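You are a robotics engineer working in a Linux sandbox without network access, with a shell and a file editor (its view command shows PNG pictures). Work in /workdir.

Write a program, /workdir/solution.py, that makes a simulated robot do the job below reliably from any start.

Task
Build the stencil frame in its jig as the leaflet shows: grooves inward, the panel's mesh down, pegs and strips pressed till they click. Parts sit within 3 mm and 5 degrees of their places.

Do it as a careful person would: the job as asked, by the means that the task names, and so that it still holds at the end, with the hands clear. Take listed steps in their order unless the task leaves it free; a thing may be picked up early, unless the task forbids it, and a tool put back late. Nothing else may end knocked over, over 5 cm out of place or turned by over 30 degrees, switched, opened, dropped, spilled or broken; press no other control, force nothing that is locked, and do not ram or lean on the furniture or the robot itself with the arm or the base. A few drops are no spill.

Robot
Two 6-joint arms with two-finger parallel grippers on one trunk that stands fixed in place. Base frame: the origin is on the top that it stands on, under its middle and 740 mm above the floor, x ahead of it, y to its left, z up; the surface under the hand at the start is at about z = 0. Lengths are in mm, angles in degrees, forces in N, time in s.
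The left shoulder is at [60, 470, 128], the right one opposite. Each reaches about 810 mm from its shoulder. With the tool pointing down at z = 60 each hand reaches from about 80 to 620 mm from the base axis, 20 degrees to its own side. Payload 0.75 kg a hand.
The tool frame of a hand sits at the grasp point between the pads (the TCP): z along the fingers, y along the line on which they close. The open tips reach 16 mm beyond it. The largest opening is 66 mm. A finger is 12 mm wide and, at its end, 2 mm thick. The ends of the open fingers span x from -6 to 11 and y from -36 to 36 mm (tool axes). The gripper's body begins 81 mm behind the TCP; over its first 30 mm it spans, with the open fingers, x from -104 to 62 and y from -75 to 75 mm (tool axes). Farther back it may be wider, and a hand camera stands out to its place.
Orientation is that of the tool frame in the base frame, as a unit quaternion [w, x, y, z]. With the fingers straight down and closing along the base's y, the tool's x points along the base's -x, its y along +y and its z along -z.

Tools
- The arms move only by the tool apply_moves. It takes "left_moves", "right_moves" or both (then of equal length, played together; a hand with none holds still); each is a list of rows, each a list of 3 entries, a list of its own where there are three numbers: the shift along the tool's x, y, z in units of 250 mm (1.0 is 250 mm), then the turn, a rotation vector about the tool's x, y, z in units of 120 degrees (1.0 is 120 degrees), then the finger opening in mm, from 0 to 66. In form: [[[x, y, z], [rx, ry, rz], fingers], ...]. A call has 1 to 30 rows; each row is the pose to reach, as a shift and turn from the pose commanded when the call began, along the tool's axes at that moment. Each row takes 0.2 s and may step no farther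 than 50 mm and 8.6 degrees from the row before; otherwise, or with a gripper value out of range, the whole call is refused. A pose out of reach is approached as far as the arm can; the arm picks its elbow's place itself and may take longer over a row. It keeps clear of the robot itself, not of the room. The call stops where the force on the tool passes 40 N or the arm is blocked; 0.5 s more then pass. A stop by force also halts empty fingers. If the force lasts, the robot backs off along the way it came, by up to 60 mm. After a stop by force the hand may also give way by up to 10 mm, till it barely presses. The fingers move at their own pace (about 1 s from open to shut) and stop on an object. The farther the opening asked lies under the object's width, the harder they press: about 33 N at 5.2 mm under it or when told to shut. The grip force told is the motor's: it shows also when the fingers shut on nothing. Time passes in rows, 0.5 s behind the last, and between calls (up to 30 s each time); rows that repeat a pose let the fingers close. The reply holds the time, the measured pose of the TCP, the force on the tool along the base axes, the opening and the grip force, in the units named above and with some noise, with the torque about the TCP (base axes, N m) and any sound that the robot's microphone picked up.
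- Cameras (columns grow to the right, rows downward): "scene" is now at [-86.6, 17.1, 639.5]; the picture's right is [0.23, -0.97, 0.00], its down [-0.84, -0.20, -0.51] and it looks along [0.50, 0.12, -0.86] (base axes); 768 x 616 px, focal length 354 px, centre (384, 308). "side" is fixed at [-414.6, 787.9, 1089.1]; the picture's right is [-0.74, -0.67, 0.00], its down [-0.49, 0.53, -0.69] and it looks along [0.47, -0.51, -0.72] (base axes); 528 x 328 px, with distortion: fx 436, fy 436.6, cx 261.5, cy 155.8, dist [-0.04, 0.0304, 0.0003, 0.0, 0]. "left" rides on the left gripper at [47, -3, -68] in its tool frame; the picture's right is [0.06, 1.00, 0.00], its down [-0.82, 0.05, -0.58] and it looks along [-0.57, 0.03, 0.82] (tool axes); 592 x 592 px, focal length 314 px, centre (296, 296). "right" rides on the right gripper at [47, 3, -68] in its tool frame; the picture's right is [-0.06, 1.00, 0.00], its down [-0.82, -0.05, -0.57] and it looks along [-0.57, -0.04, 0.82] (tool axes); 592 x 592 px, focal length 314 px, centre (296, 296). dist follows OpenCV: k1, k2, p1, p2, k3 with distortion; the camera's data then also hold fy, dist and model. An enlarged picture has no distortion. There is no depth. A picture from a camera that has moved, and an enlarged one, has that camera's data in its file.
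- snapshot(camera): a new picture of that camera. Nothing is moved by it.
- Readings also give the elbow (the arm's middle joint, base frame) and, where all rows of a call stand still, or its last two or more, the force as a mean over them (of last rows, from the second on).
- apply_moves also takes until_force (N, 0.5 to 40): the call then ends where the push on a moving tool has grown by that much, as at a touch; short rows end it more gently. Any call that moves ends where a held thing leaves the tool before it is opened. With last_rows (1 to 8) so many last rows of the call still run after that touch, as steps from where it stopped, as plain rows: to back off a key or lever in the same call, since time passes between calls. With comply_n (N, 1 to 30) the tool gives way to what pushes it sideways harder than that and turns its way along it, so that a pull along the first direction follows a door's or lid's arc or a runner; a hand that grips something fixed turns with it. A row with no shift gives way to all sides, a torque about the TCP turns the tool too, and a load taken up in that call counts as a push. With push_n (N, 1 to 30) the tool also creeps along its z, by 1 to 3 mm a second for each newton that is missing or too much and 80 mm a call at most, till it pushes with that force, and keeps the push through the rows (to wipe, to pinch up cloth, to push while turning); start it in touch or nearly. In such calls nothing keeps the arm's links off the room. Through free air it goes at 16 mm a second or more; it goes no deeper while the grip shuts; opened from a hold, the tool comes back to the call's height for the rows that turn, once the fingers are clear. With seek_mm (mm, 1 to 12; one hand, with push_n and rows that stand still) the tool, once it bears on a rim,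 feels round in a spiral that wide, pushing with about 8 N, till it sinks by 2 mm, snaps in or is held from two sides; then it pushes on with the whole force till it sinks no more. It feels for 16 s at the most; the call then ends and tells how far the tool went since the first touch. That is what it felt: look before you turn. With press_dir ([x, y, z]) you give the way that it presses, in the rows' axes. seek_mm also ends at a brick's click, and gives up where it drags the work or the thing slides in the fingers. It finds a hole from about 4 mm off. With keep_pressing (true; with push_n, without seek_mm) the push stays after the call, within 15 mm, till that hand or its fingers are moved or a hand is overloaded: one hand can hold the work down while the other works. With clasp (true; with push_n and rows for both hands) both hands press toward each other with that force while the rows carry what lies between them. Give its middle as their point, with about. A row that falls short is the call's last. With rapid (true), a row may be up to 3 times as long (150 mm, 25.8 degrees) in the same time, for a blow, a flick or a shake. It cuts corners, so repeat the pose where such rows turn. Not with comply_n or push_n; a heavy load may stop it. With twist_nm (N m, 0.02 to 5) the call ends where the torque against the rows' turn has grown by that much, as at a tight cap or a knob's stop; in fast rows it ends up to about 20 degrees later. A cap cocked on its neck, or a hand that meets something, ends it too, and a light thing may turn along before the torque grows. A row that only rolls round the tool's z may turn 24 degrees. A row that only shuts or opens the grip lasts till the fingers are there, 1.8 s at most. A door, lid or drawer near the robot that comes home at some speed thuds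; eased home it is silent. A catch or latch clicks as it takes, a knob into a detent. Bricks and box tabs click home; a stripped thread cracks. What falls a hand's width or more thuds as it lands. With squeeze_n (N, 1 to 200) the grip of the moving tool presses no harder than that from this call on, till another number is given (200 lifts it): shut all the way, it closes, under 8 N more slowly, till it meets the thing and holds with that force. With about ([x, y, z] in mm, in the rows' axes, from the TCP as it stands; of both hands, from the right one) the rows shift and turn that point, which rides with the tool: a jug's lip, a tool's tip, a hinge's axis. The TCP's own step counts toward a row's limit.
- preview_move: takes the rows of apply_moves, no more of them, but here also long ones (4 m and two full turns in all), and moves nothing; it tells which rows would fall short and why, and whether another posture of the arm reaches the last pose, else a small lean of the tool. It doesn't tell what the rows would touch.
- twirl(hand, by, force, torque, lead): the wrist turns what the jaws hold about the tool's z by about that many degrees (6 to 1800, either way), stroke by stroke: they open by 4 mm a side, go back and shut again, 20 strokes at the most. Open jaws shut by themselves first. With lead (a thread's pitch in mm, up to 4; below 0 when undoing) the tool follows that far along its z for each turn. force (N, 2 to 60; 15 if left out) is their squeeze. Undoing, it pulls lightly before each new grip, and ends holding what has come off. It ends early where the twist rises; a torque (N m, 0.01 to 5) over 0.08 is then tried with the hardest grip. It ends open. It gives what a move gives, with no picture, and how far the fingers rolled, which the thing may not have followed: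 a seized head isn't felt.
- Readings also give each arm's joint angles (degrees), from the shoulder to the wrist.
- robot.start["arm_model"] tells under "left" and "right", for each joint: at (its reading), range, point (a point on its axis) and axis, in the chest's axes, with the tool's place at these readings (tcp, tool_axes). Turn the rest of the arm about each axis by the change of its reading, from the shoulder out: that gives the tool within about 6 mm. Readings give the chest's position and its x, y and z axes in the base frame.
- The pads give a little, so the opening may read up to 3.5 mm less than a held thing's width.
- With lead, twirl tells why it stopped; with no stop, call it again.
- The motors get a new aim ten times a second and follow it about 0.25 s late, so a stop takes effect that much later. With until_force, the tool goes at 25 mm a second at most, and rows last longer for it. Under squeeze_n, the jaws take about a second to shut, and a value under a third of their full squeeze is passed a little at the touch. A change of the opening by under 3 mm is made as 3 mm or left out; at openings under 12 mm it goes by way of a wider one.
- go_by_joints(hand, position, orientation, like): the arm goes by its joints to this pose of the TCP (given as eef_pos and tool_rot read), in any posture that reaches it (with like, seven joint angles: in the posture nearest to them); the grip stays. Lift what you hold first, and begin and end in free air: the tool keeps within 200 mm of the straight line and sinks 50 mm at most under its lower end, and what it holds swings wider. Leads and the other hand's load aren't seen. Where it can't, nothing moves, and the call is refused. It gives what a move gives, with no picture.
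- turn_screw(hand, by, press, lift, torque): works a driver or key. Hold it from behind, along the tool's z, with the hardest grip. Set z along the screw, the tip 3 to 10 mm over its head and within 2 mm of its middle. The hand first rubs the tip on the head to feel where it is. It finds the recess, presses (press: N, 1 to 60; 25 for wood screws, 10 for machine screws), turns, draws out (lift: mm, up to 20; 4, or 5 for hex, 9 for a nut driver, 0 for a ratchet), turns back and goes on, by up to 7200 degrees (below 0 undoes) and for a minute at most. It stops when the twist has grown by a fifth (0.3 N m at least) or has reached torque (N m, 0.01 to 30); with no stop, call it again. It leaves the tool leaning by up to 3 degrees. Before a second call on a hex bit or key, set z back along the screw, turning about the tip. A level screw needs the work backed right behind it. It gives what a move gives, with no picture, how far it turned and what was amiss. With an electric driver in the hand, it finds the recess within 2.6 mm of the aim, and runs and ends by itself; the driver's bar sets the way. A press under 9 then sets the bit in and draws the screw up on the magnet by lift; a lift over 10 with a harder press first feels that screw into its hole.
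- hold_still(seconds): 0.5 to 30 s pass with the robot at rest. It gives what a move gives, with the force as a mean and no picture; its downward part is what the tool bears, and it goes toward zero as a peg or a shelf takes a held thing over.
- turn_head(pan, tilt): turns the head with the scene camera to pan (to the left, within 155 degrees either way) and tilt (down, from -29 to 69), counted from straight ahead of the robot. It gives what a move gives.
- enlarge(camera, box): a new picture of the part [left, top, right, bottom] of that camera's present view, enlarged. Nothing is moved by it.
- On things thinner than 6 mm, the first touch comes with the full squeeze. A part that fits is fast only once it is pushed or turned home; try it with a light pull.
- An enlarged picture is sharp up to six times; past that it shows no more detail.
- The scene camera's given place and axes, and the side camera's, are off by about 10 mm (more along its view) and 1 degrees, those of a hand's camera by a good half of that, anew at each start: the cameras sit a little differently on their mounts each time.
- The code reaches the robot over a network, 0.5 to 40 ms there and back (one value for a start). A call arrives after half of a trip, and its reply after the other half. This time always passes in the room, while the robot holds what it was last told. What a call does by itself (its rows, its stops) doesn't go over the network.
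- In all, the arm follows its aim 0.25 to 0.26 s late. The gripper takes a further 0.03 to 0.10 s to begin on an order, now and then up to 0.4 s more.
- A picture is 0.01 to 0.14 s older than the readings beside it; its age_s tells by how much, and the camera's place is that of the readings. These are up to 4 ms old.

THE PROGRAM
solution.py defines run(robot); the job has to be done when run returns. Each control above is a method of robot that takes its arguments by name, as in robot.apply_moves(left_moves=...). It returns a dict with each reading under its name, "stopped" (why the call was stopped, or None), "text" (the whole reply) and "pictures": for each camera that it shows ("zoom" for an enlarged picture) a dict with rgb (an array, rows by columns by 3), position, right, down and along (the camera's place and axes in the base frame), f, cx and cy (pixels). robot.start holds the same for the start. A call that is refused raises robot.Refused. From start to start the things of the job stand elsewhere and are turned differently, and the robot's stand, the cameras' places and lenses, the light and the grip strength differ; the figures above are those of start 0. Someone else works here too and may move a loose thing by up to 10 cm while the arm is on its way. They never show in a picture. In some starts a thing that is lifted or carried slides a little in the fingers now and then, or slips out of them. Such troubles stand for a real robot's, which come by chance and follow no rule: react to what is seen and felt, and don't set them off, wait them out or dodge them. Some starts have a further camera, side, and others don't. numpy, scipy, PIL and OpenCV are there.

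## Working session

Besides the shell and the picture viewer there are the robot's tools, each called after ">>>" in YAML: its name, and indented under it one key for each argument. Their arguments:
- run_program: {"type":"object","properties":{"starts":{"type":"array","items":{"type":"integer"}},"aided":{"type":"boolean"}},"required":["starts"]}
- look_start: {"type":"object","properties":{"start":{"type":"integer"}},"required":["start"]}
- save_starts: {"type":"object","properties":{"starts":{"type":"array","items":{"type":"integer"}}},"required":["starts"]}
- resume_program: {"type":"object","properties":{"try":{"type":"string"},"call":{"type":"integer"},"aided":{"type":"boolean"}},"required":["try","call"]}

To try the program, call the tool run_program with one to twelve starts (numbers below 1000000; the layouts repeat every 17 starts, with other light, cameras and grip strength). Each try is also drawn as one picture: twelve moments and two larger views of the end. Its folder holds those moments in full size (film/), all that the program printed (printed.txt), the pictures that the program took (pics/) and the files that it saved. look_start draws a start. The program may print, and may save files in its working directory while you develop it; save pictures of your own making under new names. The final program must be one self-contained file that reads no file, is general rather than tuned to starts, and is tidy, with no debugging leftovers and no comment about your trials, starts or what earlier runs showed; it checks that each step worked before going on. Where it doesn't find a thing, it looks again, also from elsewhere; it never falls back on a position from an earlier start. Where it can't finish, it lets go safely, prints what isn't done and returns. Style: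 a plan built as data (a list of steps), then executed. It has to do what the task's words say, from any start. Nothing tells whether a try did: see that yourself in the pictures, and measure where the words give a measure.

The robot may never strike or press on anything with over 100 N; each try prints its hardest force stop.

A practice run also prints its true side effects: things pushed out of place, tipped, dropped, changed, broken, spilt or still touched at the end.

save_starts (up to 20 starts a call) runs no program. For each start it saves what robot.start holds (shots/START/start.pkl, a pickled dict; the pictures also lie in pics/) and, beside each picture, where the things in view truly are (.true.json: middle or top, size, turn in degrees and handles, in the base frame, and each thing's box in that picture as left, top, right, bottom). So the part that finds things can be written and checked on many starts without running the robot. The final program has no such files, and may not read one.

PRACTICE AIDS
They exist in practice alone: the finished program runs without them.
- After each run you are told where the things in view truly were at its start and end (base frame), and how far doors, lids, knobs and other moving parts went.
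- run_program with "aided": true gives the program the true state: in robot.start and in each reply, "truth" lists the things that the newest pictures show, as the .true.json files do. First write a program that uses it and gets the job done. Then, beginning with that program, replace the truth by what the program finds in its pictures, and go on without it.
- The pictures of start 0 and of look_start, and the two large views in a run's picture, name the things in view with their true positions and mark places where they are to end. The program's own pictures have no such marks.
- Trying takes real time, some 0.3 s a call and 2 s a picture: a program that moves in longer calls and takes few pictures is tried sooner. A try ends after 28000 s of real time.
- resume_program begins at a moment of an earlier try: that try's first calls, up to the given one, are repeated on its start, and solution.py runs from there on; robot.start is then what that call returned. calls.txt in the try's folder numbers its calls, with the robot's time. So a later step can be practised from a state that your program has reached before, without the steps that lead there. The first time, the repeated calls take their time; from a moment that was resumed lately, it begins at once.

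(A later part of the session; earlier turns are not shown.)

```bash
cd /workdir && cat src/g_hand.py src/j_room.py
```

```text
# ---------------------------------------------------------------- driving one arm

SAG = np.array([0, 0.21, 0.12, 0.65, 0.5, 0])               # degrees for each N m of the arm's weight
STICKING = np.array([0.18, 0.62, 0.58, 0.2, 0.3, 0.27])     # degrees that a joint trails its command
SCATTER = np.array([0.1, 0.14, 0.2, 0.15, 0.18, 0.18])      # how exactly a joint goes where it is sent
STIFFNESS = np.array([3.3, 3.3, 4.1, 1.5, 1.5, 0.8])        # N m for each degree
JOINT_SETS = np.array(list(itertools.product((False, True), repeat=6)))[1:]
WIDE = 66.0


class Trouble(Exception):
    """A step did not go as planned."""


class Hand:
    """One arm: keeps track of its command, and makes up for the sag and friction of its joints."""

    def __init__(self, robot, name):
        self.robot, self.name = robot, name
        self.side = 1 if name == 'left' else -1
        self.signs = np.array([-1, 1, 1, -1, 1, -1]) if name == 'left' else np.ones(6)
        self.nominal = self.arm = Arm(self.side)
        self.learnt = np.zeros((2, 6))
        self.sightings, self.tint = [], np.ones(3)
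        self.held, self.grip = None, ORIGIN         # the part in the fingers, and the tool's pose in that part's frame
        self.width = 0                              # the opening at which it was gripped
        self.clicked = False
        self.read(robot.start)
        self.asked = WIDE if self.opening > 60 else float(self.opening)
        self.command, self.sure = self.nominal.tool(self.q), False

    def read(self, reply):
        """Takes the joint angles that agree best with all readings."""
        self.reply = reply
        q = np.delete(reply[self.name + '_joint angles'], 2) * self.signs
        told = pose(Rotation.from_quat(np.roll(reply[self.name + '_tool_rot'], -1)).as_matrix(), reply[self.name + '_eef_pos'])
        trust = np.array([1, 1, 1, 1.2, 1.2, 1.2])
        rows = np.vstack([self.nominal.slopes(q) * trust[:, None], 1.6 * np.eye(6)])
        self.q = q + np.linalg.lstsq(rows, np.r_[gap(self.nominal.tool(q), told) * trust, np.zeros(6)], rcond=None)[0]
        self.opening = reply[self.name + '_grip_width']
        self.clicked |= any(word in str(reply.get('heard')) for word in ('snap', 'click'))

    @property
    def tool(self):
        return self.arm.tool(self.q)

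    def gripper(self):
        """The shapes of the gripper, each with its pose."""
        return [(fingers_at(round(self.opening * 2) * 5), self.tool), (PALM, self.tool)]

    def picture(self, zoom=1):
        """A view from the hand's camera, at the place where the arm's model puts it."""
        if zoom == 1:
            picture = self.robot.snapshot(camera=self.name)['pictures'][self.name]
            self.picture_size = np.array(picture['rgb'].shape[1::-1])
        else:
            box = np.outer((1 - 1 / zoom, 1 + 1 / zoom), self.picture_size / 2).astype(int)
            picture = self.robot.enlarge(camera=self.name, box=box.ravel().tolist())['pictures']['zoom']
        view = View(picture, tint=self.tint)
        self.q = self.nominal.joints(view.told @ inverse(self.nominal.mount))
        view.posture, view.camera = self.q, self.tool @ self.arm.mount
        view.hiding = [(self.gripper()[0][0], inverse(self.arm.mount), 1.5)]
        return view

    def trail(self, q, way):
        """How far the joints end from their command after going up (1), down (-1) or nowhere (0)."""
        weight = self.nominal.weight_on_joints(q)
        sticking = STICKING + np.abs(weight) * (0, 0.087, 0, 0.1, 0.1, 0)
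        return SAG * weight - way * sticking + (self.learnt[0] * (1 - way) + self.learnt[1] * (1 + way)) / 2

    def learn(self, goal, way, gain):
        miss = np.clip(self.q - goal, -1, 1)
        self.learnt = np.clip(self.learnt + gain * miss * [way < 0, way > 0], -1, 1)

    def anchor(self, q):
        """Goes to a posture in free air by a call that leaves no doubt about the command."""
        command = self.nominal.tool(q)
        self.read(self.robot.go_by_joints(hand=self.name, position=command[:3, 3].tolist(),
                                          orientation=np.roll(Rotation.from_matrix(command[:3, :3]).as_quat(), 1).tolist(),
                                          like=np.insert(q * self.signs, 2, 0).tolist()))
        self.command, self.sure = command, not self.reply['stopped']

    def make_sure(self):
        if not self.sure:
            with contextlib.suppress(self.robot.Refused):
                self.anchor(self.q - self.trail(self.q, 0))

    def send(self, commands):
        """Plays commanded joint angles, one set a row. Tells whether they ran to their end."""
        if not np.isfinite(commands).all():
            raise Trouble(f'the {self.name} arm cannot reach there')
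        poses = [self.command]
        for goal in self.nominal.tool(np.array(commands)):
            step = gap(poses[-1], goal)
            count = math.ceil(max(norm(step[:3]) / 48, norm(step[3:]) / 8.2, 1))
            poses += [nudged(poses[-1], step * (i + 1) / count) for i in range(count)]
        for first in range(1, len(poses), 21):
            batch = np.array(poses[first:first + 21])
            rows = [[(s[:3, 3] / 250).tolist(), (turn_vec(s[:3, :3]) / 120).tolist(), self.asked]
                    for s in inverse(self.command) @ batch]
            self.read(self.robot.apply_moves(**{self.name + '_moves': rows}))
            self.command, cut_short = batch[-1], self.reply['stopped'] or 'out of reach' in self.reply['text']
            if cut_short:
                say('  SHORT', self.robot.n, self.q) if not self.reply['stopped'] else 0
                self.command, self.sure = self.nominal.tool(self.q - self.trail(self.q, 0)), False
            if self.held and abs(self.opening - self.width) > 4:
                raise Trouble(f'the {self.held.kind} has slipped in the fingers')
            if cut_short:
                return False
        return True

    def follow(self, path, rest=0):
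        """Takes the joints through the postures of a path, one a row."""
        path = np.array(path)
        moves = np.diff(np.vstack([self.q, path]), axis=0)
        ways = np.sign(moves) * (np.abs(np.cumsum(moves[::-1], 0)[::-1]) + np.abs(np.cumsum(moves, 0)) > 0.2)
        commands = path - self.trail(path, ways)
        done = self.send(list(commands) + [commands[-1]] * rest)
        if done and np.abs(self.q - path[-1]).max() < 1.5:
            self.learn(path[-1], ways[-1], 0.3)
        return done

    def line(self, goal, step=25):
        """The postures along the straight way to a pose of the tool, slowing toward its end."""
        way = gap(self.tool, goal)
        count = math.ceil(max(norm(way[:3]) / step, norm(way[3:]) / 5, 1)) + 1
        shares = np.minimum((np.arange(count) + 1) / (count - 0.7), 1)
        return self.arm.joints(np.array([nudged(self.tool, way * share) for share in shares]))

    def slide(self, goal, step=25, rest=0):
        path = self.line(goal, step) if np.isfinite(goal).all() else None
        if path is None or joint_room(path).min() < -8:
            raise Trouble(f'the {self.name} arm cannot go that way')
        return self.follow(path, rest)

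    def creep(self, command, rows):
        """Changes the commanded joint angles evenly over some rows."""
        start = self.nominal.joints(self.command)
        return self.send([start + (command - start) * min(i / rows, 1) for i in range(1, rows + 2)])

    def ease(self, step, rows):
        """Turns some joints slowly by a step, and leaves the others where they stick."""
        goal = self.q + step - self.trail(self.q + step, np.sign(step))
        return self.creep(np.where(step != 0, goal, self.nominal.joints(self.command)), rows)

    def bear_down(self, tool, point, forces, lowest):
        """Pushes a point of the tool down, ever harder, till it clicks or is low enough. Gives the height reached."""
        for force in forces:
            astray = carry(self.tool, point) - carry(tool, point)
            aim = self.arm.joints(shifted(tool, np.r_[astray[:2] / 2, min(astray[2], 0)]))
            bend = -np.degrees(self.arm.slopes(aim, point)[2]) / 1000 * force / STIFFNESS
            before = carry(self.tool, point)[2]
            went = self.creep(aim + bend - self.trail(aim, np.clip(bend / 0.2, -1, 1)), 3)
            say('    push', self.name, force, carry(self.tool, point) - (*carry(tool, point)[:2], lowest), self.reply[self.name + '_ft_force'], self.clicked)
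            if not went:
                return before
            if self.clicked or carry(self.tool, point)[2] < lowest:
                break
        reached = carry(self.tool, point)[2]
        self.creep(self.q - self.trail(self.q, 0), 2)
        return reached

    def set_fingers(self, opening, rest=0):
        self.asked = float(np.clip(opening, 0, WIDE))
        return self.send([self.nominal.joints(self.command)] * (1 + rest))

    def settle(self, goal, point, slack, tries=10):
        """Brings a point of the tool to its goal by the fewest and finest joints. Gives what is left, in slacks; inf if blocked."""
        for attempt in range(tries + 1):
            miss = gap(self.tool @ pose(at=point), goal @ pose(at=point)) / slack
            left = max(norm(miss[:2]), np.abs(miss[2:]).max())
            if norm((miss * slack)[:3]) > 9:
                say('  FAR', miss * slack)
                return math.inf
            if left < 1 + 0.1 * attempt or attempt == tries:
                return left
            slopes = self.arm.slopes(self.q, point) / np.array(slack)[:, None]
            best = math.inf, np.zeros(6)
            for used in JOINT_SETS:
                step = np.zeros(6)
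                step[used] = np.linalg.lstsq(slopes[:, used], miss, rcond=None)[0]
                cost = norm(miss - slopes @ step) ** 2 + 0.4 * norm(slopes * SCATTER * used) ** 2
                if cost < best[0] and np.abs(step).max() < 4:
                    best = cost, step
            aim, way = self.q + best[1], np.sign(best[1])
            if not self.send([aim - self.trail(aim, way)] * 3):
                return math.inf
            self.learn(aim, way, 0.5)
# ---------------------------------------------------------------- keeping clear

FINGER = make_fingers(0).skin(3)
FINGER = np.vstack([FINGER[FINGER[:, 2] > -12], make_fingers(0).skin(9)])
FINGER = FINGER[FINGER[:, 1] >= 0]
PALM_SKIN = PALM.skin(22)
ARM_RADIUS = 45
SKIM = 13       # how high a load is carried over what stands on the table
DROOP = 0.15    # and how much higher for each mm that it stands out from the fingers


def back(distance):
    """A move of the tool backward along its fingers."""
    return pose(at=(0, 0, -distance))


def finger_points(opening):
    one = FINGER + (0, opening / 2, 0)
    return np.vstack([one, one * (1, -1, 1)])


def distance_from(bodies, points):
    """How far each row of points stays from some bodies."""
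    flat = points.reshape(-1, 3)
    return np.min([shape.distance(carry(inverse(at), flat)) for shape, at in bodies], 0).reshape(points.shape[:2]).min(1)


def apart(tools, opening, bodies):
    """How far the fingers and the palm, at each of some tool poses, stay from some bodies."""
    out = np.full((2, len(tools)), np.inf)
    for shape, at in bodies:
        local = inverse(at) @ tools
        near = np.flatnonzero(shape.distance(carry(local, np.array([[0, 0, -107]]))[:, 0]) < 215)
        for row, points in zip(out, (finger_points(opening), PALM_SKIN)):
            if len(near):
                distance = shape.distance(carry(local[near], points).reshape(-1, 3)).reshape(len(near), -1).min(1)
                row[near] = np.minimum(row[near], distance)
    return out


class Room:
    """The terrain and the tall things around it, with the margins that the parts of an arm keep from them."""

    def __init__(self, terrain, posts):
        self.terrain, self.posts = terrain, posts

    @functools.lru_cache(maxsize=8)
    def wider(self, margin):
        return self.terrain.grown(margin)

    def for_fingers(self, tools, opening, margin):
        return self.wider(margin).clearance(carry(tools, finger_points(opening)))

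    def for_arm(self, arm, postures, opening):
        """For each posture, the height to spare under the palm and the forearm, and the room beside the tall things."""
        elbow, wrist, tools = arm.chain(postures)
        forearm = wrist[:, None] + (elbow - wrist)[:, None] * np.linspace(0, 0.8, 5)[:, None]
        under = np.minimum(self.wider(12).clearance(carry(tools, PALM_SKIN)), self.wider(ARM_RADIUS).clearance(forearm) - ARM_RADIUS)
        return np.array([under, np.minimum(apart(tools, opening, self.posts).min(0), distance_from(self.posts, forearm) - ARM_RADIUS) - 6])

    def for_travel(self, hand, postures, bodies=()):
        """The room that a hand and its load have at each posture, over the terrain and beside it and some bodies."""
        tools = hand.arm.tool(postures)
        opening = max(hand.opening, hand.asked)
        rooms = [self.for_fingers(tools, opening, 12), *self.for_arm(hand.arm, postures, opening), *apart(tools, opening, bodies)]
        if hand.held:
            skin = carry(inverse(hand.grip), hand.held.shape.skin(10))
            load = carry(tools, skin)
            droop = DROOP * np.maximum(norm(skin, axis=1) - 30, 0)
            rooms += [self.wider(12).clearance(load - np.outer(droop, UP)), distance_from([*self.posts, *bodies], load)]
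        return np.min(rooms, 0)


def rows_through(arm, postures, pace=1.0):
    """Rows along straight ways, in joint angles, from posture to posture; gentle at both ends."""
    postures = np.array(postures)
    fine = np.vstack([np.linspace(a, b, 25)[:-1] for a, b in zip(postures, postures[1:])] + [postures[-1:]])
    tools = arm.tool(fine)
    steps = gap(tools[:-1], tools[1:])
    cost = np.max([norm(steps[:, :3], axis=1) / 40, norm(steps[:, 3:], axis=1) / 7, np.abs(np.diff(fine, axis=0)).max(1) / 12], 0)
    length = np.r_[0, np.cumsum(cost / pace + 1e-9)]
    pitch = np.r_[0.5, np.ones(max(math.ceil(length[-1] - 1.3), 0)), 0.55, 0.25]
    marks = np.cumsum(pitch) / pitch.sum() * length[-1]
    return np.array([np.interp(marks, length, joint) for joint in fine.T]).T


def raised(arm, q, height, drawn_in):
    """A posture whose tool is higher and nearer to the shoulder; by the shoulder alone if need be."""
    tool = arm.tool(q)
    straight = arm.joints(shifted(tool, height * UP + drawn_in * unit((arm.foot - tool)[:3, 3] * (1, 1, 0))))
    if joint_room(straight) > 2 and np.abs(straight - q).max() < 70:
        return straight
    return np.maximum(q - (0, height / 7, 0, 0, 0, 0), np.minimum(q, JOINT_RANGE[0]))


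def withdrawn(arm, q, distance):
    """A posture whose tool is drawn back along its fingers, if there is one."""
    behind = arm.joints(arm.tool(q) @ back(distance))
    return behind if joint_room(behind) > 0 and np.abs(behind - q).max() < 70 else q


def moved(first, second):
    """How far tools move over the table; a degree of turn counts as a millimetre."""
    steps = gap(first, second)
    return norm(steps[:, :2], axis=1) + norm(steps[:, 3:], axis=1)


def skimming(hand, goal, room):
    """The way to a posture, no higher over the table than need be; a load that slips has not far to fall."""
    fine = np.vstack([hand.q, rows_through(hand.arm, [hand.q, goal], 0.3)])
    tools = hand.arm.tool(fine)
    gone = np.r_[0, np.cumsum(moved(tools[:-1], tools[1:]))]
    needed = tools[:, 2, 3] + SKIM + 4 - room.for_travel(hand, fine)
    heights = (needed - 0.4 * np.abs(gone - gone[:, None])).max(1)
    heights = np.maximum(heights, np.interp(gone, gone[[0, -1]] + (0, 1e-6), tools[[0, -1], 2, 3]))
    low = hand.arm.joints(shifted(tools, np.outer(heights - tools[:, 2, 3], UP)))
    return [hand.q, *low, goal] if joint_room(low).min() > -1 and np.abs(low - fine).max() < 60 else None


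def ways_to(hand, goal, room, detours, least_lift):
    """Ways to a posture, the plainest first: the postures to pass, the room to keep and the pace."""
    low = hand.held and not least_lift and skimming(hand, goal, room)
    if low:
        yield low, SKIM, 0.55
    lifts = [lift for lift in ((0, 0), (35, 0), (70, 0), (40, 60), (120, 0), (90, 120), (190, 0), (190, 120)) if lift[0] >= least_lift]
    for via, drawn_back, lift in itertools.product([[]] + [[q] for q in detours], (0, 80), lifts):
        first, last = (withdrawn(hand.arm, q, drawn_back) for q in (hand.q, goal))
        yield [hand.q, first] + [raised(hand.arm, q, *lift) for q in [first, *via, last]] + [last, goal], 25, 0.8 if hand.held else 1


def route(hand, goal, room, bodies, detours, least_lift):
    """Rows that take a hand to a posture clear of everything, or None. From a tight end it has to go straight up."""
    ends = np.array([hand.q, goal])
    spares = np.minimum(room.for_travel(hand, ends, bodies) - 3, 8)
    for postures, margin, pace in ways_to(hand, goal, room, detours, least_lift):
        checked = rows_through(hand.arm, postures, 0.4)
        tools, wanted = hand.arm.tool(checked), np.full(len(checked), margin)
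        for end, spare in zip(hand.arm.tool(ends), spares):
            wanted = np.min([wanted, spare + 2 * moved(end, tools), max(spare, 0) + norm(tools[:, :3, 3] - end[:3, 3], axis=1) / 6], 0)
        if (room.for_travel(hand, checked, bodies) >= wanted).all():
            return rows_through(hand.arm, postures, pace)
    return None
```

```bash
cd /workdir && cat src/h_survey.py src/m_plan.py && cat dev/dry.py exp/log.py
```

```text
# ---------------------------------------------------------------- finding the station

def stitched(tiles):
    """One picture out of enlarged parts of the same view."""
    f = tiles[0]['f']
    starts = [-np.array([t['cx'], t['cy']]) * f / t['f'] for t in tiles]
    low = np.floor(np.min(starts, 0))
    size = np.ceil(np.max([s + np.array(t['rgb'].shape[1::-1]) * f / t['f'] for s, t in zip(starts, tiles)], 0) - low)
    rgb = np.zeros((int(size[1]), int(size[0]), 3), np.uint8)
    for start, tile in zip(starts, tiles):
        scale = f / tile['f']
        shift = start - low + (scale - 1) / 2
        warp = np.array([[scale, 0, shift[0]], [0, scale, shift[1]]])
        cv2.warpAffine(tile['rgb'], warp, rgb.shape[1::-1], rgb, cv2.INTER_LINEAR, cv2.BORDER_TRANSPARENT)
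    axes = {key: np.mean([t[key] for t in tiles], 0) for key in ('position', 'right', 'down', 'along')}
    return dict(axes, rgb=rgb, f=f, cx=-low[0], cy=-low[1])


def blobs(mask, least):
    """The pixels, as columns and rows, of each patch of a mask that has at least so many."""
    count, labels, stats, _ = cv2.connectedComponentsWithStats(mask.astype(np.uint8))
    for i in range(1, count):
        x, y, w, h, area = stats[i]
        if area >= least:
            yield np.argwhere(labels[y:y + h, x:x + w] == i)[:, ::-1] + (x, y)


def fit_camera(view, marks, others, reach, sigma=(20, 20, 20, 3, 3, 3)):
    """The camera's pose, its covariance and the traces, from the edges of some bodies that others may hide."""
    def layout(x):
        eye = inverse(nudged(view.camera, x))
        around = [(shape, eye @ at, 1.5) for shape, at in others if shape is not BOARD] + view.hiding
        seen = [(shape, eye @ at, 0.5) for shape, at in marks]
        return [(view, *mark[:2], around + [m for m in seen if m is not mark and m[0] is not BOARD]) for mark in seen]
    x, covariance, traces = solve(layout, sigma, reach)
    return nudged(view.camera, x), covariance, traces


def slid(view, marks, others):
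    """How some bodies have slid over the table since a fixed camera was placed among them, as far as that can be seen."""
    fixed, fits = view.camera, []
    for x, y, yaw in itertools.product((0, 25, -25), (0, 25, -25), (0, 7, -7)):
        view.camera = pose(rot_z(yaw), (x, y, 0)) @ fixed
        for reach in (14, 3):
            view.camera, _, traces = fit_camera(view, marks, others, reach, (30, 30, 0.01, 0.01, 0.01, 4))
        fits.append((support(traces, 1.0), fixed @ inverse(view.camera)))
        if fits[-1][0] > 0.6:
            break
    view.camera, (score, move) = fixed, max(fits, key=lambda fit: fit[0])
    say('    slid', len(fits), score, gap(ORIGIN, move)[[0, 1, 5]])
    return move if score > 0.3 and norm(carry(move, JIG.box) - JIG.box, axis=1).max() > 0.8 else ORIGIN


def aimed(view):
    """The view's camera, moved so that the jig's corners fall on the yellow in its picture."""
    tops = CORNERS.skin(6)[CORNERS.skin(6)[:, 2] > 31]
    yellow = cv2.GaussianBlur(np.maximum(view.evidence('yellow'), 0), (0, 0), 3)
    yellow = cv2.copyMakeBorder(yellow, 1, 1, 1, 1, cv2.BORDER_CONSTANT)
    shifts, tried = np.array(list(itertools.product(range(-75, 76, 3), repeat=2))), []
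    for roll, ahead in itertools.product(range(-9, 10, 2), (-24, -8, 8, 24)):
        camera = view.camera @ pose(rot_z(roll), (0, 0, ahead))
        pixels = view.project(carry(inverse(camera), tops))
        column, row = np.moveaxis(np.clip(pixels + shifts[:, None] + 1, 0, view.size + 1).astype(int), -1, 0)
        scores = yellow[row, column].sum(1) * (1 - (roll / 50) ** 2 - (ahead / 150) ** 2)
        right, down = np.degrees(shifts[scores.argmax()] / view.f)
        tried.append((scores.max(), camera @ pose(turn((down, -right, 0)))))
    return max(tried, key=lambda t: t[0])[1]


def find_station(picture):
    """The poses of the robot's base and of the picture's camera in the jig's frame, or None."""
    view = View(picture)
    patches = [view.on_level(p, 30) for p in blobs(view.evidence('yellow') > 0, (view.f / 70) ** 2)]
    spots = np.array([p.mean(0) for p in patches if 30 < np.ptp(p, axis=0).max() < 90]).reshape(-1, 3)
    wanted = np.array([(x * 128, y * 101, 30) for x in (1, -1) for y in (1, -1)])
    guesses = []
    for a, b in itertools.permutations(spots, 2):
        if abs(norm(a - b) - 2 * math.hypot(128, 101)) < 25:
            yaw = math.degrees(math.atan2(*(a - b)[1::-1]) - math.atan2(101, 128))
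            jig = pose(rot_z(yaw), (a + b) / 2 * (1, 1, 0))
            if norm(carry(jig, wanted)[:, None] - spots, axis=2).min(1).max() < 20:
                view.camera = inverse(jig) @ view.told
                camera, _, traces = fit_camera(view, STATION, [], 10)
                guesses.append((support(traces, 1.0), camera))
    score, camera = max(guesses, key=lambda g: g[0], default=(0, None))
    if score < 0.3:
        return None
    heading = turn_vec(camera[:3, :3] @ view.told[:3, :3].T)[2]
    aim = view.told[:3, 3] + view.told[:3, 2] * 300
    return pose(rot_z(heading), (camera[:3, 3] + camera[:3, 2] * 300 - rot_z(heading) @ aim) * (1, 1, 0)), camera


def colour_cast(views):
    """The factors on red, green and blue by which a camera's pictures of the board differ from its colour."""
    spots = np.array([(x, y, BOARD_TOP) for x in range(-430, 431, 10) for y in range(-155, 156, 10) if max(abs(x) - 30, abs(y)) > 135])
    seen = []
    for view in views:
        pixels = view.pixels(spots)
        column, row = pixels[((pixels > 0) & (pixels < view.size - 1)).all(1)].astype(int).T
        seen.append(view.rgb[row, column] + 1.0)
    seen = np.vstack(seen)
    ratios = seen / seen[:, 1:2] / BOARD_COLOUR
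    ratios = ratios[(np.abs(ratios - 1) < 0.2).all(1) & (seen[:, 1] > 45)]
    cast = np.median(ratios, axis=0) if len(ratios) else np.ones(3)
    close = (np.abs(ratios - cast) < 0.05).all(1)
    return ratios[close].mean(0) if close.any() else cast
# ---------------------------------------------------------------- where the parts go, and by which hands

LET_GO = {'long bar': 1.3, 'short bar': 1.3, 'peg': 5, 'panel': 10, 'strip': 3}     # height over its place at which a part is left


def free_places(cell, kind):
    return [i for i in cell.open_places(kind) if not any(Part(kind, PLACES[kind][i]).overlaps(p) for p in cell.loose())]


def seating(cell, kind, hand, grips, widths, room):
    """For each free place and each grip, the cost of setting the part down there and the opening to let it go."""
    return {i: standing(hand, shifted(PLACES[kind][i], LET_GO[kind] * UP) @ grips, widths, room) for i in free_places(cell, kind)}


def finishing(cell, kind, room):
    """For each hand and grasp, the least cost of seating a part."""
    grasps, out = GRASPS[kind], {}
    for hand in cell.hands:
        costs = [costs for costs, _ in seating(cell, kind, hand, grasps.grips, grasps.widths, room).values()]
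        out[hand] = grasps.best_alike(np.min(costs + [np.inf + grasps.costs], 0))
    return out


def attitudes(cell, part):
    """The poses by which a part may be taken, with their costs: a tilted strip rights itself between the pads."""
    at = part.pose
    if part.kind == 'peg':
        axis = at[:3, 2]
        level = unit(np.cross(UP if abs(axis[2]) < 0.9 else X, axis))
        return [(pose(np.c_[np.cross(level, axis), level, axis], at[:3, 3]), 0)]
    racked = at[2, 2] > 0.9 and norm(carry(inverse(cell.board), at[:3, 3])[:2] - RACK_SLOTS, axis=1).min() < 6
    rolls = (0, 10, -10, 20, -20) if part.kind == 'strip' and not racked else (0,)
    return [(at @ pose(at=4.5 * Z) @ pose(rot_x(roll)) @ pose(at=-4.5 * Z), abs(roll) / 5) for roll in rolls]


def first_holds(cell, part):
    """The cost, the number of the grasp and the hold for each way of picking a part up; shuffled where that has failed."""
    grasps, room, out = GRASPS[part.kind], cell.room(part), []
    poses, extras = zip(*attitudes(cell, part))
    for hand in cell.hands:
        costs, openings = np.moveaxis([standing(hand, at @ grasps.grips, grasps.widths, room) for at in poses], 1, 0)
        costs = costs + np.array(extras)[:, None] + grasps.costs
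        costs += cell.mishaps_near(part) * (cell.rng.uniform(0, 2) + cell.rng.uniform(0, 2, len(grasps.costs)))
        out += [(costs[k, i], i, Hold(hand, grasps.grips[i], grasps.widths[i], openings[k, i], poses[k]))
                for i, k in enumerate(costs.argmin(0)) if np.isfinite(costs[k, i])]
    return out


def plan_pick(cell, part, onward):
    """The first hold on a lying part: one from which it can go on to a place, if that is wanted and possible."""
    room, firsts = cell.room(part), first_holds(cell, part)
    if not firsts:
        raise Trouble(f'there is no way to take a {part.kind}')
    if onward:
        finish = finishing(cell, part.kind, room)
        cost, holds = chain_of_holds(part.kind, [(c, finish[hold.hand][i], hold) for c, i, hold in firsts], finish, cell.hands, room)
        say('  pick', part.kind, part.pose[:3, 3], 'tilt', angle_between(part.pose[:3, 2], UP), 'cost', cost, [(h.hand.name, float(h.width), float(h.opening), round(angle_between((h.at @ h.grip)[:3, 2], -UP))) for h in holds or ()])
        if holds:
            return holds[0]
    return min(firsts, key=lambda first: first[0])[2]


def covered(cell, part):
    """Whether another part lies on this one."""
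    return cell.room(part).terrain.clearance(carry(part.pose, part.shape.skin(5))) < -4 and any(
        other.pose[2, 3] > part.pose[2, 3] + 2 and other.touches(part, 2) for other in cell.loose())


def next_part(cell, kind):
    """The part to take next: any that strays in the jig, else the easiest of a kind, else one that is in its way."""
    def effort(part):
        return min((cost for cost, _, _ in first_holds(cell, part)), default=np.inf) + 6 * covered(cell, part) + 3 * cell.mishaps_near(part)

    strays = [p for p in cell.loose() if (np.abs(carry(p.pose, p.shape.skin(10))[:, :2]) < (131, 101)).all(1).any()]
    for parts in (strays, cell.loose(kind)):
        efforts = [effort(p) for p in parts]
        if np.isfinite(efforts).any():
            return parts[np.argmin(efforts)]
    nearest = [p for p in cell.loose() if any(p is not w and p.touches(w, 25) for w in cell.loose(kind)) and np.isfinite(effort(p))]
    if not nearest:
        raise Trouble(f'there is no way to take a {kind}')
    return min(nearest, key=effort)


def resting_place(cell, hand):
    """A pose of the tool, and an opening, at which the part in a hand can be let go just over a bare spot of the table."""
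    part, room, rng, count = hand.held, cell.room(), cell.rng, 6000
    turns = np.array([rot_z(yaw) @ RESTING[part.kind][i] @ rot_z(roll * (part.kind == 'peg')) @ hand.grip[:3, :3] for yaw, roll, i
                      in zip(*rng.uniform(0, 360, (2, count)), rng.integers(len(RESTING[part.kind]), size=count))])
    turns[::2] = Rotation.from_rotvec(rng.normal(0, 0.3, (count // 2, 3))).as_matrix() @ turns[::2]
    tools = np.tile(ORIGIN, (count, 1, 1))
    tools[:, :3, :3], tools[:, :3, 3] = turns, carry(cell.base, rng.uniform((130, -400, 0), (560, 400, 0), (count, 3)))
    tools = tools[tools[:, 2, 2] < -0.4]
    skins = carry(tools @ inverse(hand.grip), part.shape.skin(8))
    under = room.terrain.clearance(skins)
    lift = np.maximum(1.5 - under, 1 - room.for_fingers(tools, hand.width + 14, 4))
    bare = (room.wider(35).clearance(skins) > under - 1) & (skins[..., 2].min(1) - under < BOARD_TOP + 1)
    tools, fall = shifted(tools, lift[:, None] * UP)[bare], (under + lift)[bare]
    costs, openings = standing(hand, tools, np.full(len(tools), hand.width), room)
    poses = tools @ inverse(hand.grip)
    costs += fall / 2 + np.array([oddness(part.kind, at) for at in poses]) / 3 + 3 * (poses[:, 2, 2] < 0.9) * (part.kind != 'peg')
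    costs[distance_from(room.posts, carry(poses, part.shape.box)) < 70] = np.inf
    costs += norm(carry(inverse(cell.base), poses[:, :3, 3])[:, :2] - (300, 0), axis=1) / 150
    if not np.isfinite(costs).any():
        raise Trouble(f'there is no room to put a {part.kind} down')
    return tools[costs.argmin()], openings[costs.argmin()]
"""Dry run: ideal arms, blank pictures, vision returns its guess."""
import sys; sys.path.insert(0,'/workdir/dev')
import load, traceback
from load import *
G=load._G
L=pickle.load(open('/workdir/dev/layouts.pkl','rb')); start0=pickle.load(open('/workdir/shots/0/start.pkl','rb'))
V='-v' in sys.argv
G['say']=lambda *a: print(*[round(float(x),2) if isinstance(x,(float,np.floating)) else x for x in a]) if V else None
G['show']=lambda t:''
class Fake:
    Refused=RuntimeError
    def __init__(s):
        s.start=start0; s.n=0; s.rows=0; s.pics=0; s.arms={'left':Arm(1),'right':Arm(-1)}; s.open={'left':66,'right':66}; s.width={'left':0,'right':0}; s.cmd={}; s.q={}
    def reply(s):
        r={'stopped':None,'text':'','sound':''}
        for h in s.cell.hands:
            t=h.nominal.tool(s.q[h.name]); n=h.name
            r.update({n+'_joint angles':np.insert(s.q[n]*h.signs,2,0),n+'_eef_pos':t[:3,3],n+'_tool_rot':np.roll(Rotation.from_matrix(t[:3,:3]).as_quat(),1),n+'_grip_width':s.open[n],n+'_grasp_force':0,n+'_ft_force':0})
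        return r
    def move(s,n,t):
        h=s.cell.hands[n=='right']; c=h.nominal.joints(t); assert np.isfinite(c).all(),'unreachable'
        s.cmd[n]=t; lo,hi=c+h.trail(c,1),c+h.trail(c,-1); s.q[n]=np.clip(s.q[n],lo,hi)
    def go_by_joints(s,hand,position,orientation,like): s.move(hand,pose(Rotation.from_quat(np.roll(orientation,-1)).as_matrix(),position)); s.n+=1; return s.reply()
    def apply_moves(s,**k):
        s.n+=1
        for key,rows in k.items():
            n=key[:-6]; c=last=s.cmd[n]; s.rows+=len(rows)
            for a,b,o in rows:
                t=c@pose(turn(np.array(b)*120),np.array(a)*250); d=gap(last,t); assert norm(d[:3])<50 and norm(d[3:])<8.6 and type(o) is float; last=t; s.move(n,t)
                if o>s.width[n]: s.width[n]=0
                s.open[n]=max(o,s.width[n])
        return s.reply()
    def snapshot(s,camera,box=None):
        s.pics+=1; h=s.cell.hands[camera=='right']; t=h.nominal.tool(s.q[camera])@h.nominal.mount
        return {'pictures':{'zoom' if box else camera:dict(rgb=np.zeros((592,592,3),np.uint8),f=314*(2 if box else 1),cx=296,cy=296,position=t[:3,3],right=t[:3,0],down=t[:3,1],along=t[:3,2])}}
    enlarge=snapshot
def fake(s):
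    r=Fake(); r.clock=0; c=r.cell=Cell(r); base=c.base=true_base(s); c.calibrated=c.hands
    c.stand(base)
    for h in c.hands: h.q=r.q[h.name]=c.parked(h)
    for h in c.hands: h.anchor(c.parked(h))
    c.parts=[Part(k,a) for k,a in L[s]]; return c,r
G['blame']=lambda e:[(f.name,f.lineno) for f in traceback.extract_tb(e.__traceback__)[1:]] if isinstance(e,Trouble) else traceback.format_exc()
G['say']=lambda *a: print(*[round(float(x),2) if isinstance(x,(float,np.floating)) else x for x in a]) if V or a[0]=='TROUBLE' else None
Cell.head_view=lambda c:[c.park(h) for h in c.hands]
G['search']=lambda *a:[]
Cell.still_there=lambda *a:True
Cell.survey=lambda *a:None
_bear=Hand.bear_down
def bear(h,tool,point,forces,lowest):
    z=_bear(h,tool,point,forces,lowest); h.clicked=h.held is None; return z
Hand.bear_down=bear
G['support']=lambda *a:.9
G['rated']=lambda kind,guess,*a,**k: Part(kind,guess,.9,100)
if '-f' in sys.argv:
    Look.fit=lambda s,guess,pivot,doubt,reach,held:(.9,guess,[v.camera for v in s.views],[b.pose for b in s.bars])
    G['fit_pose']=lambda *a:(0,0)
Cell.sight=lambda *a:True
_close=G['close_on']
def close_on(hand,part,hold): hand.robot.width[hand.name]=hold.width; _close(hand,part,hold)
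G['close_on']=close_on
if __name__=='__main__':
  for s in [int(a) for a in sys.argv[1:] if a[0]!='-'] or range(17):
    c,r=fake(s); t0=time.time()
    if '-d' in sys.argv:
        _bring=G.setdefault('_bring',G['bring']); seen=set()
        def flaky(cell,part):
            if id(part) not in seen: seen.add(id(part)); raise Trouble('test')
            _bring(cell,part)
        G['bring']=flaky
    plan=build_plan(c); execute(c,plan); print([p.name for p in plan if not p.done()],end=' ')
    print(s,'calls',r.n,'rows',r.rows,'pics',r.pics,'cpu',round(time.time()-t0),flush=True)
import pickle as _pickle, time as _time, traceback as _traceback
np.set_printoptions(precision=2, suppress=True, linewidth=190)
_OUT = [None]
def say(*a):
    if _OUT[0] is None: _OUT[0] = open('out.txt', 'w')
    print(*[round(float(x), 2) if isinstance(x, (float, np.floating)) else x for x in a], file=_OUT[0], flush=True)
class _Logged:
    def __init__(s, r):
        s.r = r; s.start = r.start; s.Refused = r.Refused; s.n = 0; s.f = open('calls.pkl', 'wb'); s.clock = 0; s.put('start', {}, r.start)
    def put(s, name, kw, rep):
        if isinstance(rep, dict):
            s.clock = rep.get('clock', s.clock)
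            rep = dict(rep, pictures={k: dict(p, rgb=cv2.imencode('.png', p['rgb'])[1] if name == 'start' else None) for k, p in (rep.get('pictures') or {}).items()})
        _pickle.dump((name, kw, rep), s.f); s.f.flush()
    def __getattr__(s, name):
        def call(**kw):
            try: rep = getattr(s.r, name)(**kw)
            except s.Refused as e: s.put(name, kw, str(e)); say('REFUSED', name, e); raise
            s.n += 1; s.put(name, kw, rep)
            if rep.get('stopped'): say('  STOP', s.n, rep['stopped'][:95])
            if rep.get('heard'): say('  HEARD', s.n, rep['heard'])
            return rep
        return call
ROBOT = [None]
def _wrap(f):
    def run(robot):
        ROBOT[0] = r = _Logged(robot); t = _time.time()
        try: f(r)
        except BaseException: say(_traceback.format_exc())
        say('END calls', r.n, 'clock', r.clock, 'wall', _time.time() - t, 'cpu', _time.process_time())
    return run
_SHOWN = [0]
def show(traces):
    _SHOWN[0] += 1; ims = []
    for v in dict.fromkeys(t.view for t in traces):
        im = (255 * (v.rgb / 255.) ** .7).astype(np.uint8)
        for t in traces:
            if t.count and t.view is v:
                for p, q in zip(t.pixel, t.match(np.zeros(t.count), .3)[2]): cv2.circle(im, tuple((p * 16).round().astype(int).tolist()), 14, (0, 255, 0) if q > .3 else (255, 0, 0), -1, cv2.LINE_AA, 4)
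        ims.append(cv2.resize(im, (592 * im.shape[1] // im.shape[0], 592)))
    cv2.imwrite(f'fit{_SHOWN[0]:03d}.jpg', np.hstack(ims)[..., ::-1])
    return f'#{_SHOWN[0]}@{ROBOT[0].n}'
def blame(e):
    return [(f.name, f.lineno) for f in _traceback.extract_tb(e.__traceback__)[1:]] if isinstance(e, Trouble) else _traceback.format_exc()
run = _wrap(run)
```

```bash
cd /workdir && cat src/k_grasp.py src/c_parts.py
```

```text
# ---------------------------------------------------------------- ways of holding the parts

PINCH = np.array([3.5, 0, 11])      # the middle of the pads' ends, in the tool's axes
STAND_BACK = 55                     # a gripper comes and goes along its fingers for so many mm
X, Y, Z = np.eye(3)


def bar_pinches(reach):
    places = list(itertools.product(range(-reach, reach + 1, 25), (1, -1)))
    return ([((x, 0, -side), Y, -side * Z, 45, 34, abs(x) / 50) for x, side in places]
            + [((x, 8 * side, 0), Z, -side * Y, 45, 20, 1 + abs(x) / 50) for x, side in places])


# Where the pads meet, the axis they close along, the way they come, how far that may lean, width, cost.
PINCHES = {
    'long bar': bar_pinches(75),
    'short bar': bar_pinches(50),
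    'panel': [((x, 64.25, 7), Y, -Z, 45, 10.5, abs(x) / 50) for x in (-60, -30, 0, 30, 60)]
    + [((94.25, y, 7), X, -Z, 45, 10.5, 1 + abs(y) / 50) for y in (-30, 0, 30)],
    'peg': [((0, 0, 9.5), Y, -Z, 120, 18, 0), ((0, 0, -8), Y, Z, 120, 7.8, 0.3), ((2, 0, -7), Y, -X, 30, 7.8, 1.5),
            ((10, 0, 9), Z, -X, 0, 12, 3.2), ((1, 0, 0), Z, -X, 0, 30, 2.5)],
    'strip': [((x, 0, z), Y, -Z, 60, 23, abs(x) / 30 + (z - 5.5) / 2) for x in (-22, -11, 0, 11, 22) for z in (5.5, 7.5)]
    + [((x, 0, 1.5), Y, Z, 60, 23, 0.5 + abs(x) / 30) for x in (-22, 0, 22)]
    + [((x, 0, -5.5), Y, Z, 45, 5.2, 1 + abs(x) / 30) for x in (-18, 0, 18)]
    + [((x, 10, 4.5), Z, -Y, 30, 8, 1 + abs(x) / 30) for x in (-22, -11, 0, 11, 22)]}
SYMMETRY = {'long bar': 1, 'short bar': 1, 'panel': 2, 'strip': 2, 'peg': 24}       # turns about z that change nothing


def alike(kind):
    return np.array([pose(rot_z(360 * i / SYMMETRY[kind])) for i in range(SYMMETRY[kind])])


def grippers_apart(tools, opening, other_opening):
    """The room between a gripper at each of some poses and another one at the origin; palms count as larger."""
    room = apart(tools, opening, [(PALM, ORIGIN)]).min(0) - 8
    fingers, palm = apart(tools, opening, [(fingers_at(round(other_opening) * 10), ORIGIN)])
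    return np.min([room, fingers, palm - 8], 0)


class Grasps:
    """The tool's poses in a part's frame by which it can be held; those that its symmetry makes alike are adjacent."""

    def __init__(self, kind):
        shape, rows = SHAPES[kind], []
        for place, axis, way, lean, width, cost in PINCHES[kind]:
            for angle, spin in itertools.product(range(-lean, lean + 1, 15), (0,) if kind == 'peg' and lean > 90 else (0, 180)):
                grip = pose(np.c_[np.cross(axis, way), axis, way] @ rot_y(angle) @ rot_z(spin), place) @ pose(at=-PINCH)
                skin = carry(inverse(grip), shape.skin(4))
                if PALM.distance(skin).min() > 8 and fingers_at(round(width) * 10 + 60).distance(skin).min() > 0.9:
                    rows += [(turned @ grip, width, cost) for turned in alike(kind)]
        self.kind = kind
        self.grips, self.widths, self.costs = (np.array(column) for column in zip(*rows))

    def hold(self, hand, index):
        return Hold(hand, self.grips[index], self.widths[index], self.widths[index] + TAKING_ROOM, None)

    def best_alike(self, costs):
        copies = SYMMETRY[self.kind]
        return np.repeat(costs.reshape(-1, copies).min(1), copies)


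GRASPS = {kind: Grasps(kind) for kind in KIT}


def strain(arm, tools):
    """A cost for coming near the limits of the joints, at some poses and on the way there."""
    spare = np.minimum(joint_room(arm.joints(tools)), joint_room(arm.joints(tools @ back(STAND_BACK))) + 3)
    return np.where(spare > 5, 10 / np.clip(spare, 5, 25), np.inf)


def standing(hand, tools, widths, room):
    """The cost of having the gripper at each of some poses near the table, and how far it may open there."""
    costs = strain(hand.arm, tools) + 5 * (1 + tools[:, 2, 2])
    costs[(tools[:, 2, 2] > -0.4) | (joint_room(hand.arm.joints(shifted(tools, 35 * UP))) < 1)] = np.inf
    openings = np.zeros(len(tools))
    for width in np.unique(widths):
        index = np.flatnonzero(np.isfinite(costs) & (widths == width))
        index = index[room.for_fingers(tools[index], width, 1) > 0.7]
        spare = room.for_arm(hand.arm, hand.arm.joints(tools[index]), width + 14)
        index, (over, beside) = index[spare.min(0) > 5], spare[:, spare.min(0) > 5]
        extra = 15 / np.minimum(over, 30) + 10 * ramp(beside, 30, 8)
        for side, margin, penalty in ((7, 4, 0), (5, 2, 1), (3.5, 1, 3)):
            height = room.for_fingers(tools[index], width + 2 * side, margin)
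            fit = height > 0.7
            openings[index[fit]] = width + 2 * side
            costs[index[fit]] += extra[fit] + penalty + 1.5 / np.minimum(height[fit], 3)
            index, extra = index[~fit], extra[~fit]
    return np.where(openings > 0, costs, np.inf), openings


def arms_apart(hand, postures, other, other_postures):
    """The distance between the middle lines of both forearms and wrists."""
    def line(arm, q):
        elbow, wrist, tool = arm.chain(q)
        palm = tool[..., :3, 3] - 110 * tool[..., :3, 2]
        return np.stack([elbow + (wrist - elbow) * s for s in (0, 0.25, 0.5, 0.75, 1)] + [palm], -2)
    return norm(line(hand.arm, postures)[..., None, :] - line(other.arm, other_postures)[..., None, :, :], axis=-1).min((-1, -2))


@functools.lru_cache(maxsize=None)
def meeting_poses():
    """Poses for a part between the hands, low over the mat, in the base's frame."""
    rng = np.random.default_rng(2)
    turns = np.vstack([Rotation.random(4000, rng).as_matrix(),
                       [turn(np.r_[rng.normal(0, 12, 2), 0]) @ rot_z(rng.uniform(0, 360)) for _ in range(1500)]])
    return np.array([pose(rot, rng.uniform((170, -70, 90), (330, 70, 230))) for rot in turns])


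def meeting(kind, giver, grip, taker, next_grip, room):
    """The best pose at which one hand can take a part from the other, or None."""
    poses = giver.arm.base @ meeting_poses()
    costs = meeting_poses()[:, :3, 3] @ (0.008, 0, 0.015) + (1 - poses[:, 2, 2]) * {'panel': 12, 'peg': 0}.get(kind, 1)
    for hand, at in ((giver, grip), (taker, next_grip)):
        tools = poses @ at
        costs = costs + 2 * strain(hand.arm, tools) + 2 * (1 + tools[:, 2, 2]) ** 2
    for at in poses[np.argsort(costs)[:min(np.isfinite(costs).sum(), 60)]]:
        first, second = (hand.arm.joints(at @ g @ np.array([ORIGIN, back(STAND_BACK)])) for hand, g in ((giver, grip), (taker, next_grip)))
        if (min(room.for_arm(giver.arm, first, WIDE).min(), room.for_arm(taker.arm, second, WIDE).min(),
                room.wider(12).clearance(carry(at, SHAPES[kind].skin(10)))) > 35
                and arms_apart(giver, first[0], taker, second[0]) > 115):
            return at
    return None


Hold = collections.namedtuple('Hold', 'hand grip width opening at')     # at: the part's pose when it is taken
HAND_OVER = 3.0     # the cost of passing a part to the other hand
TAKING_ROOM = 12    # how much wider than the part the fingers open for it


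def wrists_apart(grips, next_grips):
    return norm((grips @ back(110))[..., :3, 3] - (next_grips @ back(110))[..., :3, 3], axis=-1)


def passing(grips, widths, next_grips, next_widths, least=2.5):
    """For pairs of grips, the cost of passing a part from the first to the second."""
    seen, wrists = inverse(grips) @ next_grips, wrists_apart(grips, next_grips)
    widths, next_widths = np.broadcast_arrays(widths, next_widths)
    room = np.where(wrists > 120 + 4 * least, np.inf, 0)
    for a, b in set(zip(widths, next_widths)):
        for mine, theirs, stand in ((a, b + TAKING_ROOM, 0), (a + TAKING_ROOM, b, 0), (a, b + TAKING_ROOM, 25)):
            live = (room > least) & (widths == a) & (next_widths == b)
            tools = seen[live] @ back(stand)
            room[live] = np.min([room[live], grippers_apart(tools, theirs, mine), grippers_apart(inverse(tools), mine, theirs)], 0)
    return np.where(room > least, HAND_OVER + 6 / np.clip(room, 2, 12) + ramp(wrists, 180, 130), np.inf)


def two_holds(grasps, starts, taker, finish, limit):
    """Chains of holds in which the other hand takes the part and seats it, the cheapest first."""
    grips, widths = np.array([h.grip for _, h in starts]), np.array([h.width for _, h in starts])
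    costs = np.array([c for c, _ in starts])[:, None] + finish + grasps.costs
    costs[wrists_apart(grips[:, None], grasps.grips) < 130] = np.inf
    order = np.argsort(costs, axis=None)[:min((costs < limit - HAND_OVER).sum(), 6000)]
    for first in range(0, len(order), 400):
        a, b = np.unravel_index(order[first:first + 400], costs.shape)
        totals = costs[a, b] + passing(grips[a], widths[a], grasps.grips[b], grasps.widths[b])
        for k in np.argsort(totals)[:min((totals < limit).sum(), 25)]:
            yield totals[k], [starts[a[k]][1], grasps.hold(taker, b[k])]


def three_holds(grasps, starts, helper, finish, limit):
    """Chains of holds in which the other hand takes the part and gives it back, the cheapest first."""
    def row(grip, width):
        return passing(grip, width, grasps.grips, grasps.widths) + grasps.costs / 2

    ends = finish + grasps.costs
    if starts[0][0] + ends.min() + 2 * HAND_OVER + 1 < limit:
        lasts = np.argsort(ends[::SYMMETRY[grasps.kind]])[:5] * SYMMETRY[grasps.kind]
        firsts = starts[:2] + list({h.width: (c, h) for c, h in starts[:1:-1]}.values())
        onward = grasps.best_alike(np.min([row(grasps.grips[i], grasps.widths[i]) + ends[i] for i in lasts], 0))
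        totals = np.array([c + row(h.grip, h.width) + onward for c, h in firsts])
        for k in np.argsort(totals, axis=None)[:min((totals < limit).sum(), 25)]:
            a, b = np.unravel_index(k, totals.shape)
            yield totals[a, b], [firsts[a][1], grasps.hold(helper, b)]


def chain_of_holds(kind, starts, finish, hands, room):
    """The cost of the cheapest way to a place from one of some first holds, and its first one or two holds.

    starts lists a cost, the cost of seating from there and a hold; finish has that cost for each hand and grasp.
    """
    best = min(((cost + seating, [hold]) for cost, seating, hold in starts), key=lambda way: way[0], default=(np.inf, None))
    best = best if np.isfinite(best[0]) else (np.inf, None)
    for chains, (giver, taker) in itertools.product((two_holds, three_holds), (hands, hands[::-1])):
        own = sorted(((cost, hold) for cost, _, hold in starts if hold.hand is giver), key=lambda start: start[0])
        for total, (first, second) in chains(GRASPS[kind], own, taker, finish[taker if chains is two_holds else giver], best[0]) if own else ():
            at = meeting(kind, giver, first.grip, taker, second.grip, room)
            if at is not None:
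                best = total, [first, second._replace(at=at)]
                break
    return best
# ---------------------------------------------------------------- the kit and the gripper

SLOT_Y = 5.05       # a bar's slots lie this far from its middle, on the side of its groove
FLOOR = 23.0        # height of the jig's floor
BOARD_TOP = 9.0


def slot(x):
    return block(x - 30.5, x + 30.5, SLOT_Y - 3.1, SLOT_Y + 3.1, 0, 10)


def make_long_bar():
    return Shape([block(-130, 130, -17, 17, -10, 0), block(-95, 95, -17, 17, 0, 5), block(-95, 95, -17, 12, 5, 10)],
                 [slot(-45), slot(45)], [rim(x, 0, 0, 4.5, 1, -1, count=24) for x in (-113, 113)], 'wood')


def make_short_bar():
    return Shape([block(-65.3, 65.3, -17, 17, -10, 0), block(-100, 100, -17, 17, 0, 5), block(-100, 100, -17, 12, 5, 10),
                  block(71, 100, 12, 17, 5, 10), block(-100, -71, 12, 17, 5, 10)],
                 [slot(0)], [rim(x, 0, 10, 4.5, 1, -1, count=24) for x in (-83, 83)], 'wood')


def make_panel():
    def ring(x, y, z0, z1, **how):
        return [block(-x, x, 59, y, z0, z1, **how), block(-x, x, -y, -59, z0, z1, **how),
                block(89, x, -59, 59, z0, z1, **how), block(-x, -89, -59, 59, z0, z1, **how)]
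    metal = ring(99.5, 69.5, 5.5, 10, bevel=0.5) + ring(95, 65, -10, 5.5)
    shape = Shape(metal + [block(-89, 89, -59, 59, -10, -8.4)], step=3, motley=metal)
    printed_dots = [rim(30.26 * i, 0, -8.4, 11.78, 1, 0, count=30) for i in range(-2, 3)]
    shape.edges = np.vstack([shape.edges[shape.edges[:, 2] > 9]] + printed_dots)       # the walls mirror their surroundings
    return shape


def make_peg():
    return Shape([drum(0, 0, 9, 3, 15), drum(0, 0, 3.9, -13, 3), drum(0, 0, 2.7, -15, -13, 3.9)], [],
                 [rim(0, 0, 15, 9, 1, bevel=2.0), rim(0, 0, 3, 9, -1), rim(0, 0, -15, 2.7, -1, count=16),
                  flank(9, 3.5, 12.5), flank(3.9, -12.5, 2.5)], 'black')


def make_strip():
    tip = Solid(outline(-28.8, 28.8, -1.85, 1.85, -8.5), outline(-30, 30, -2.6, 2.6, -6.8))
    return Shape([block(-34, 34, -11.5, 11.5, 0.5, 8.5, bevel=1.0), block(-30, 30, -2.6, 2.6, -6.8, 0.5), tip],
                 colour='blue', step=1.5)


def make_corners():
    def profile(inner, outer):
        return [(inner, FLOOR), (outer, FLOOR), (outer, 32), (inner + 3, 32), (inner, 27.8)]
    solids = []
    for mirror in itertools.product((1, -1), (1, -1), (1,)):
        solids.append(Solid(*[np.array([(x, y, z) for x, z in profile(131, 144.2)]) * mirror for y in (69.9, 114.1)]))
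        solids.append(Solid(*[np.array([(x, y, z) for y, z in profile(101, 114.1)]) * mirror for x in (100, 130.2)]))
    return Shape(solids, colour='yellow', step=3)


def make_racks():
    return Shape([block(x - 36, x + 36, y - 9, y + 9, BOARD_TOP, 19.5) for x, y in RACK_SLOTS]
                 + [block(191.5, 398.5, -149, -121, BOARD_TOP, 22.6)],
                 [block(x - 31.2, x + 31.2, y - 3.2, y + 3.2, 12, 19.5) for x, y in RACK_SLOTS], [], 'wood', step=4)


def make_fingers(opening):
    """Both fingers in the tool's axes; only the straight ends have edges that are fitted."""
    sections = [(16, -1.45, 8.45, 0, 2.1), (-24, -15, 16.9, 3.6, 17.4), (-38, -20, 29, 4.5, 23), (-81, -25, 29, 5, 26)]
    solids = []
    for side in (1, -1):
        cuts = [np.array(outline(x0, x1, y0 + opening / 2, y1 + opening / 2, z)) * (1, side, 1)
                for z, x0, x1, y0, y1 in sections]
        solids += [Solid(cuts[i + 1], cuts[i], edged=i == 0) for i in range(3)]
        solids[-3].edges = solids[-3].edges[4:]
    return Shape(solids, colour='black', step=1.0)


@functools.lru_cache(maxsize=None)
def fingers_at(tenths):
    return make_fingers(tenths / 10)


RACK_SLOTS = list(itertools.product((235, 355), (-75, -28, 19)))
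SHAPES = {'long bar': make_long_bar(), 'short bar': make_short_bar(), 'panel': make_panel(),
          'peg': make_peg(), 'strip': make_strip()}
PLACES = {'long bar': [pose(rot_z(180), (0, 83.3, 33)), pose(at=(0, -83.3, 33))],
          'short bar': [pose(rot_z(90), (113, 0, 33)), pose(rot_z(-90), (-113, 0, 33))],
          'peg': [pose(at=(x, y, 40)) for x in (113, -113) for y in (83, -83)],
          'panel': [pose(at=(0, 0, 33))],
          'strip': [pose(at=(x, y, 42.5)) for x in (45, -45) for y in (83.3 - SLOT_Y, SLOT_Y - 83.3)]
          + [pose(rot_z(90), (x, 0, 42.5)) for x in (113 - SLOT_Y, SLOT_Y - 113)]}
CORNERS, RACKS = make_corners(), make_racks()
JIG = Shape([block(-146, 146, -116, 116, BOARD_TOP, FLOOR, bevel=0.8)], colour='black', step=8)
BOARD = Shape([block(-440, 440, -165, 165, 0, BOARD_TOP, bevel=0.8)], step=12)
STATION = [(shape, ORIGIN) for shape in (CORNERS, JIG, RACKS, BOARD)]
LEAFLET = Solid(outline(-215, 215, 177, 380, 0), outline(-215, 215, 332, 380, 265), edged=False)
WALL = Solid(outline(-800, 800, 372, 400, 0), outline(-800, 800, 372, 400, 900), edged=False)
BACKDROP = Shape([LEAFLET, WALL], motley=[LEAFLET, WALL])
PALM = Shape([block(-22, 27, -76, 76, -112, -72), block(27, 63, -13, 13, -90, -58), block(-104, -22, -33, 33, -130, -81),
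              block(-36, 36, -36, 36, -230, -112)], step=50)
PEDESTALS = Shape([drum(0, 0, 56, 0, 60)] + [drum(60, y, radius, 0, top) for y in (-470, 470)
                                             for radius, top in ((120, 10), (80, 78), (42, 170))], colour='black')
POLE = Shape([drum(-20, 0, 55, 0, 900)])
KEEP_OUT = Shape([drum(0, 0, 107, 0, 67), drum(0, 0, 34, 0, 153)])      # what an arm shuns round its own foot
```

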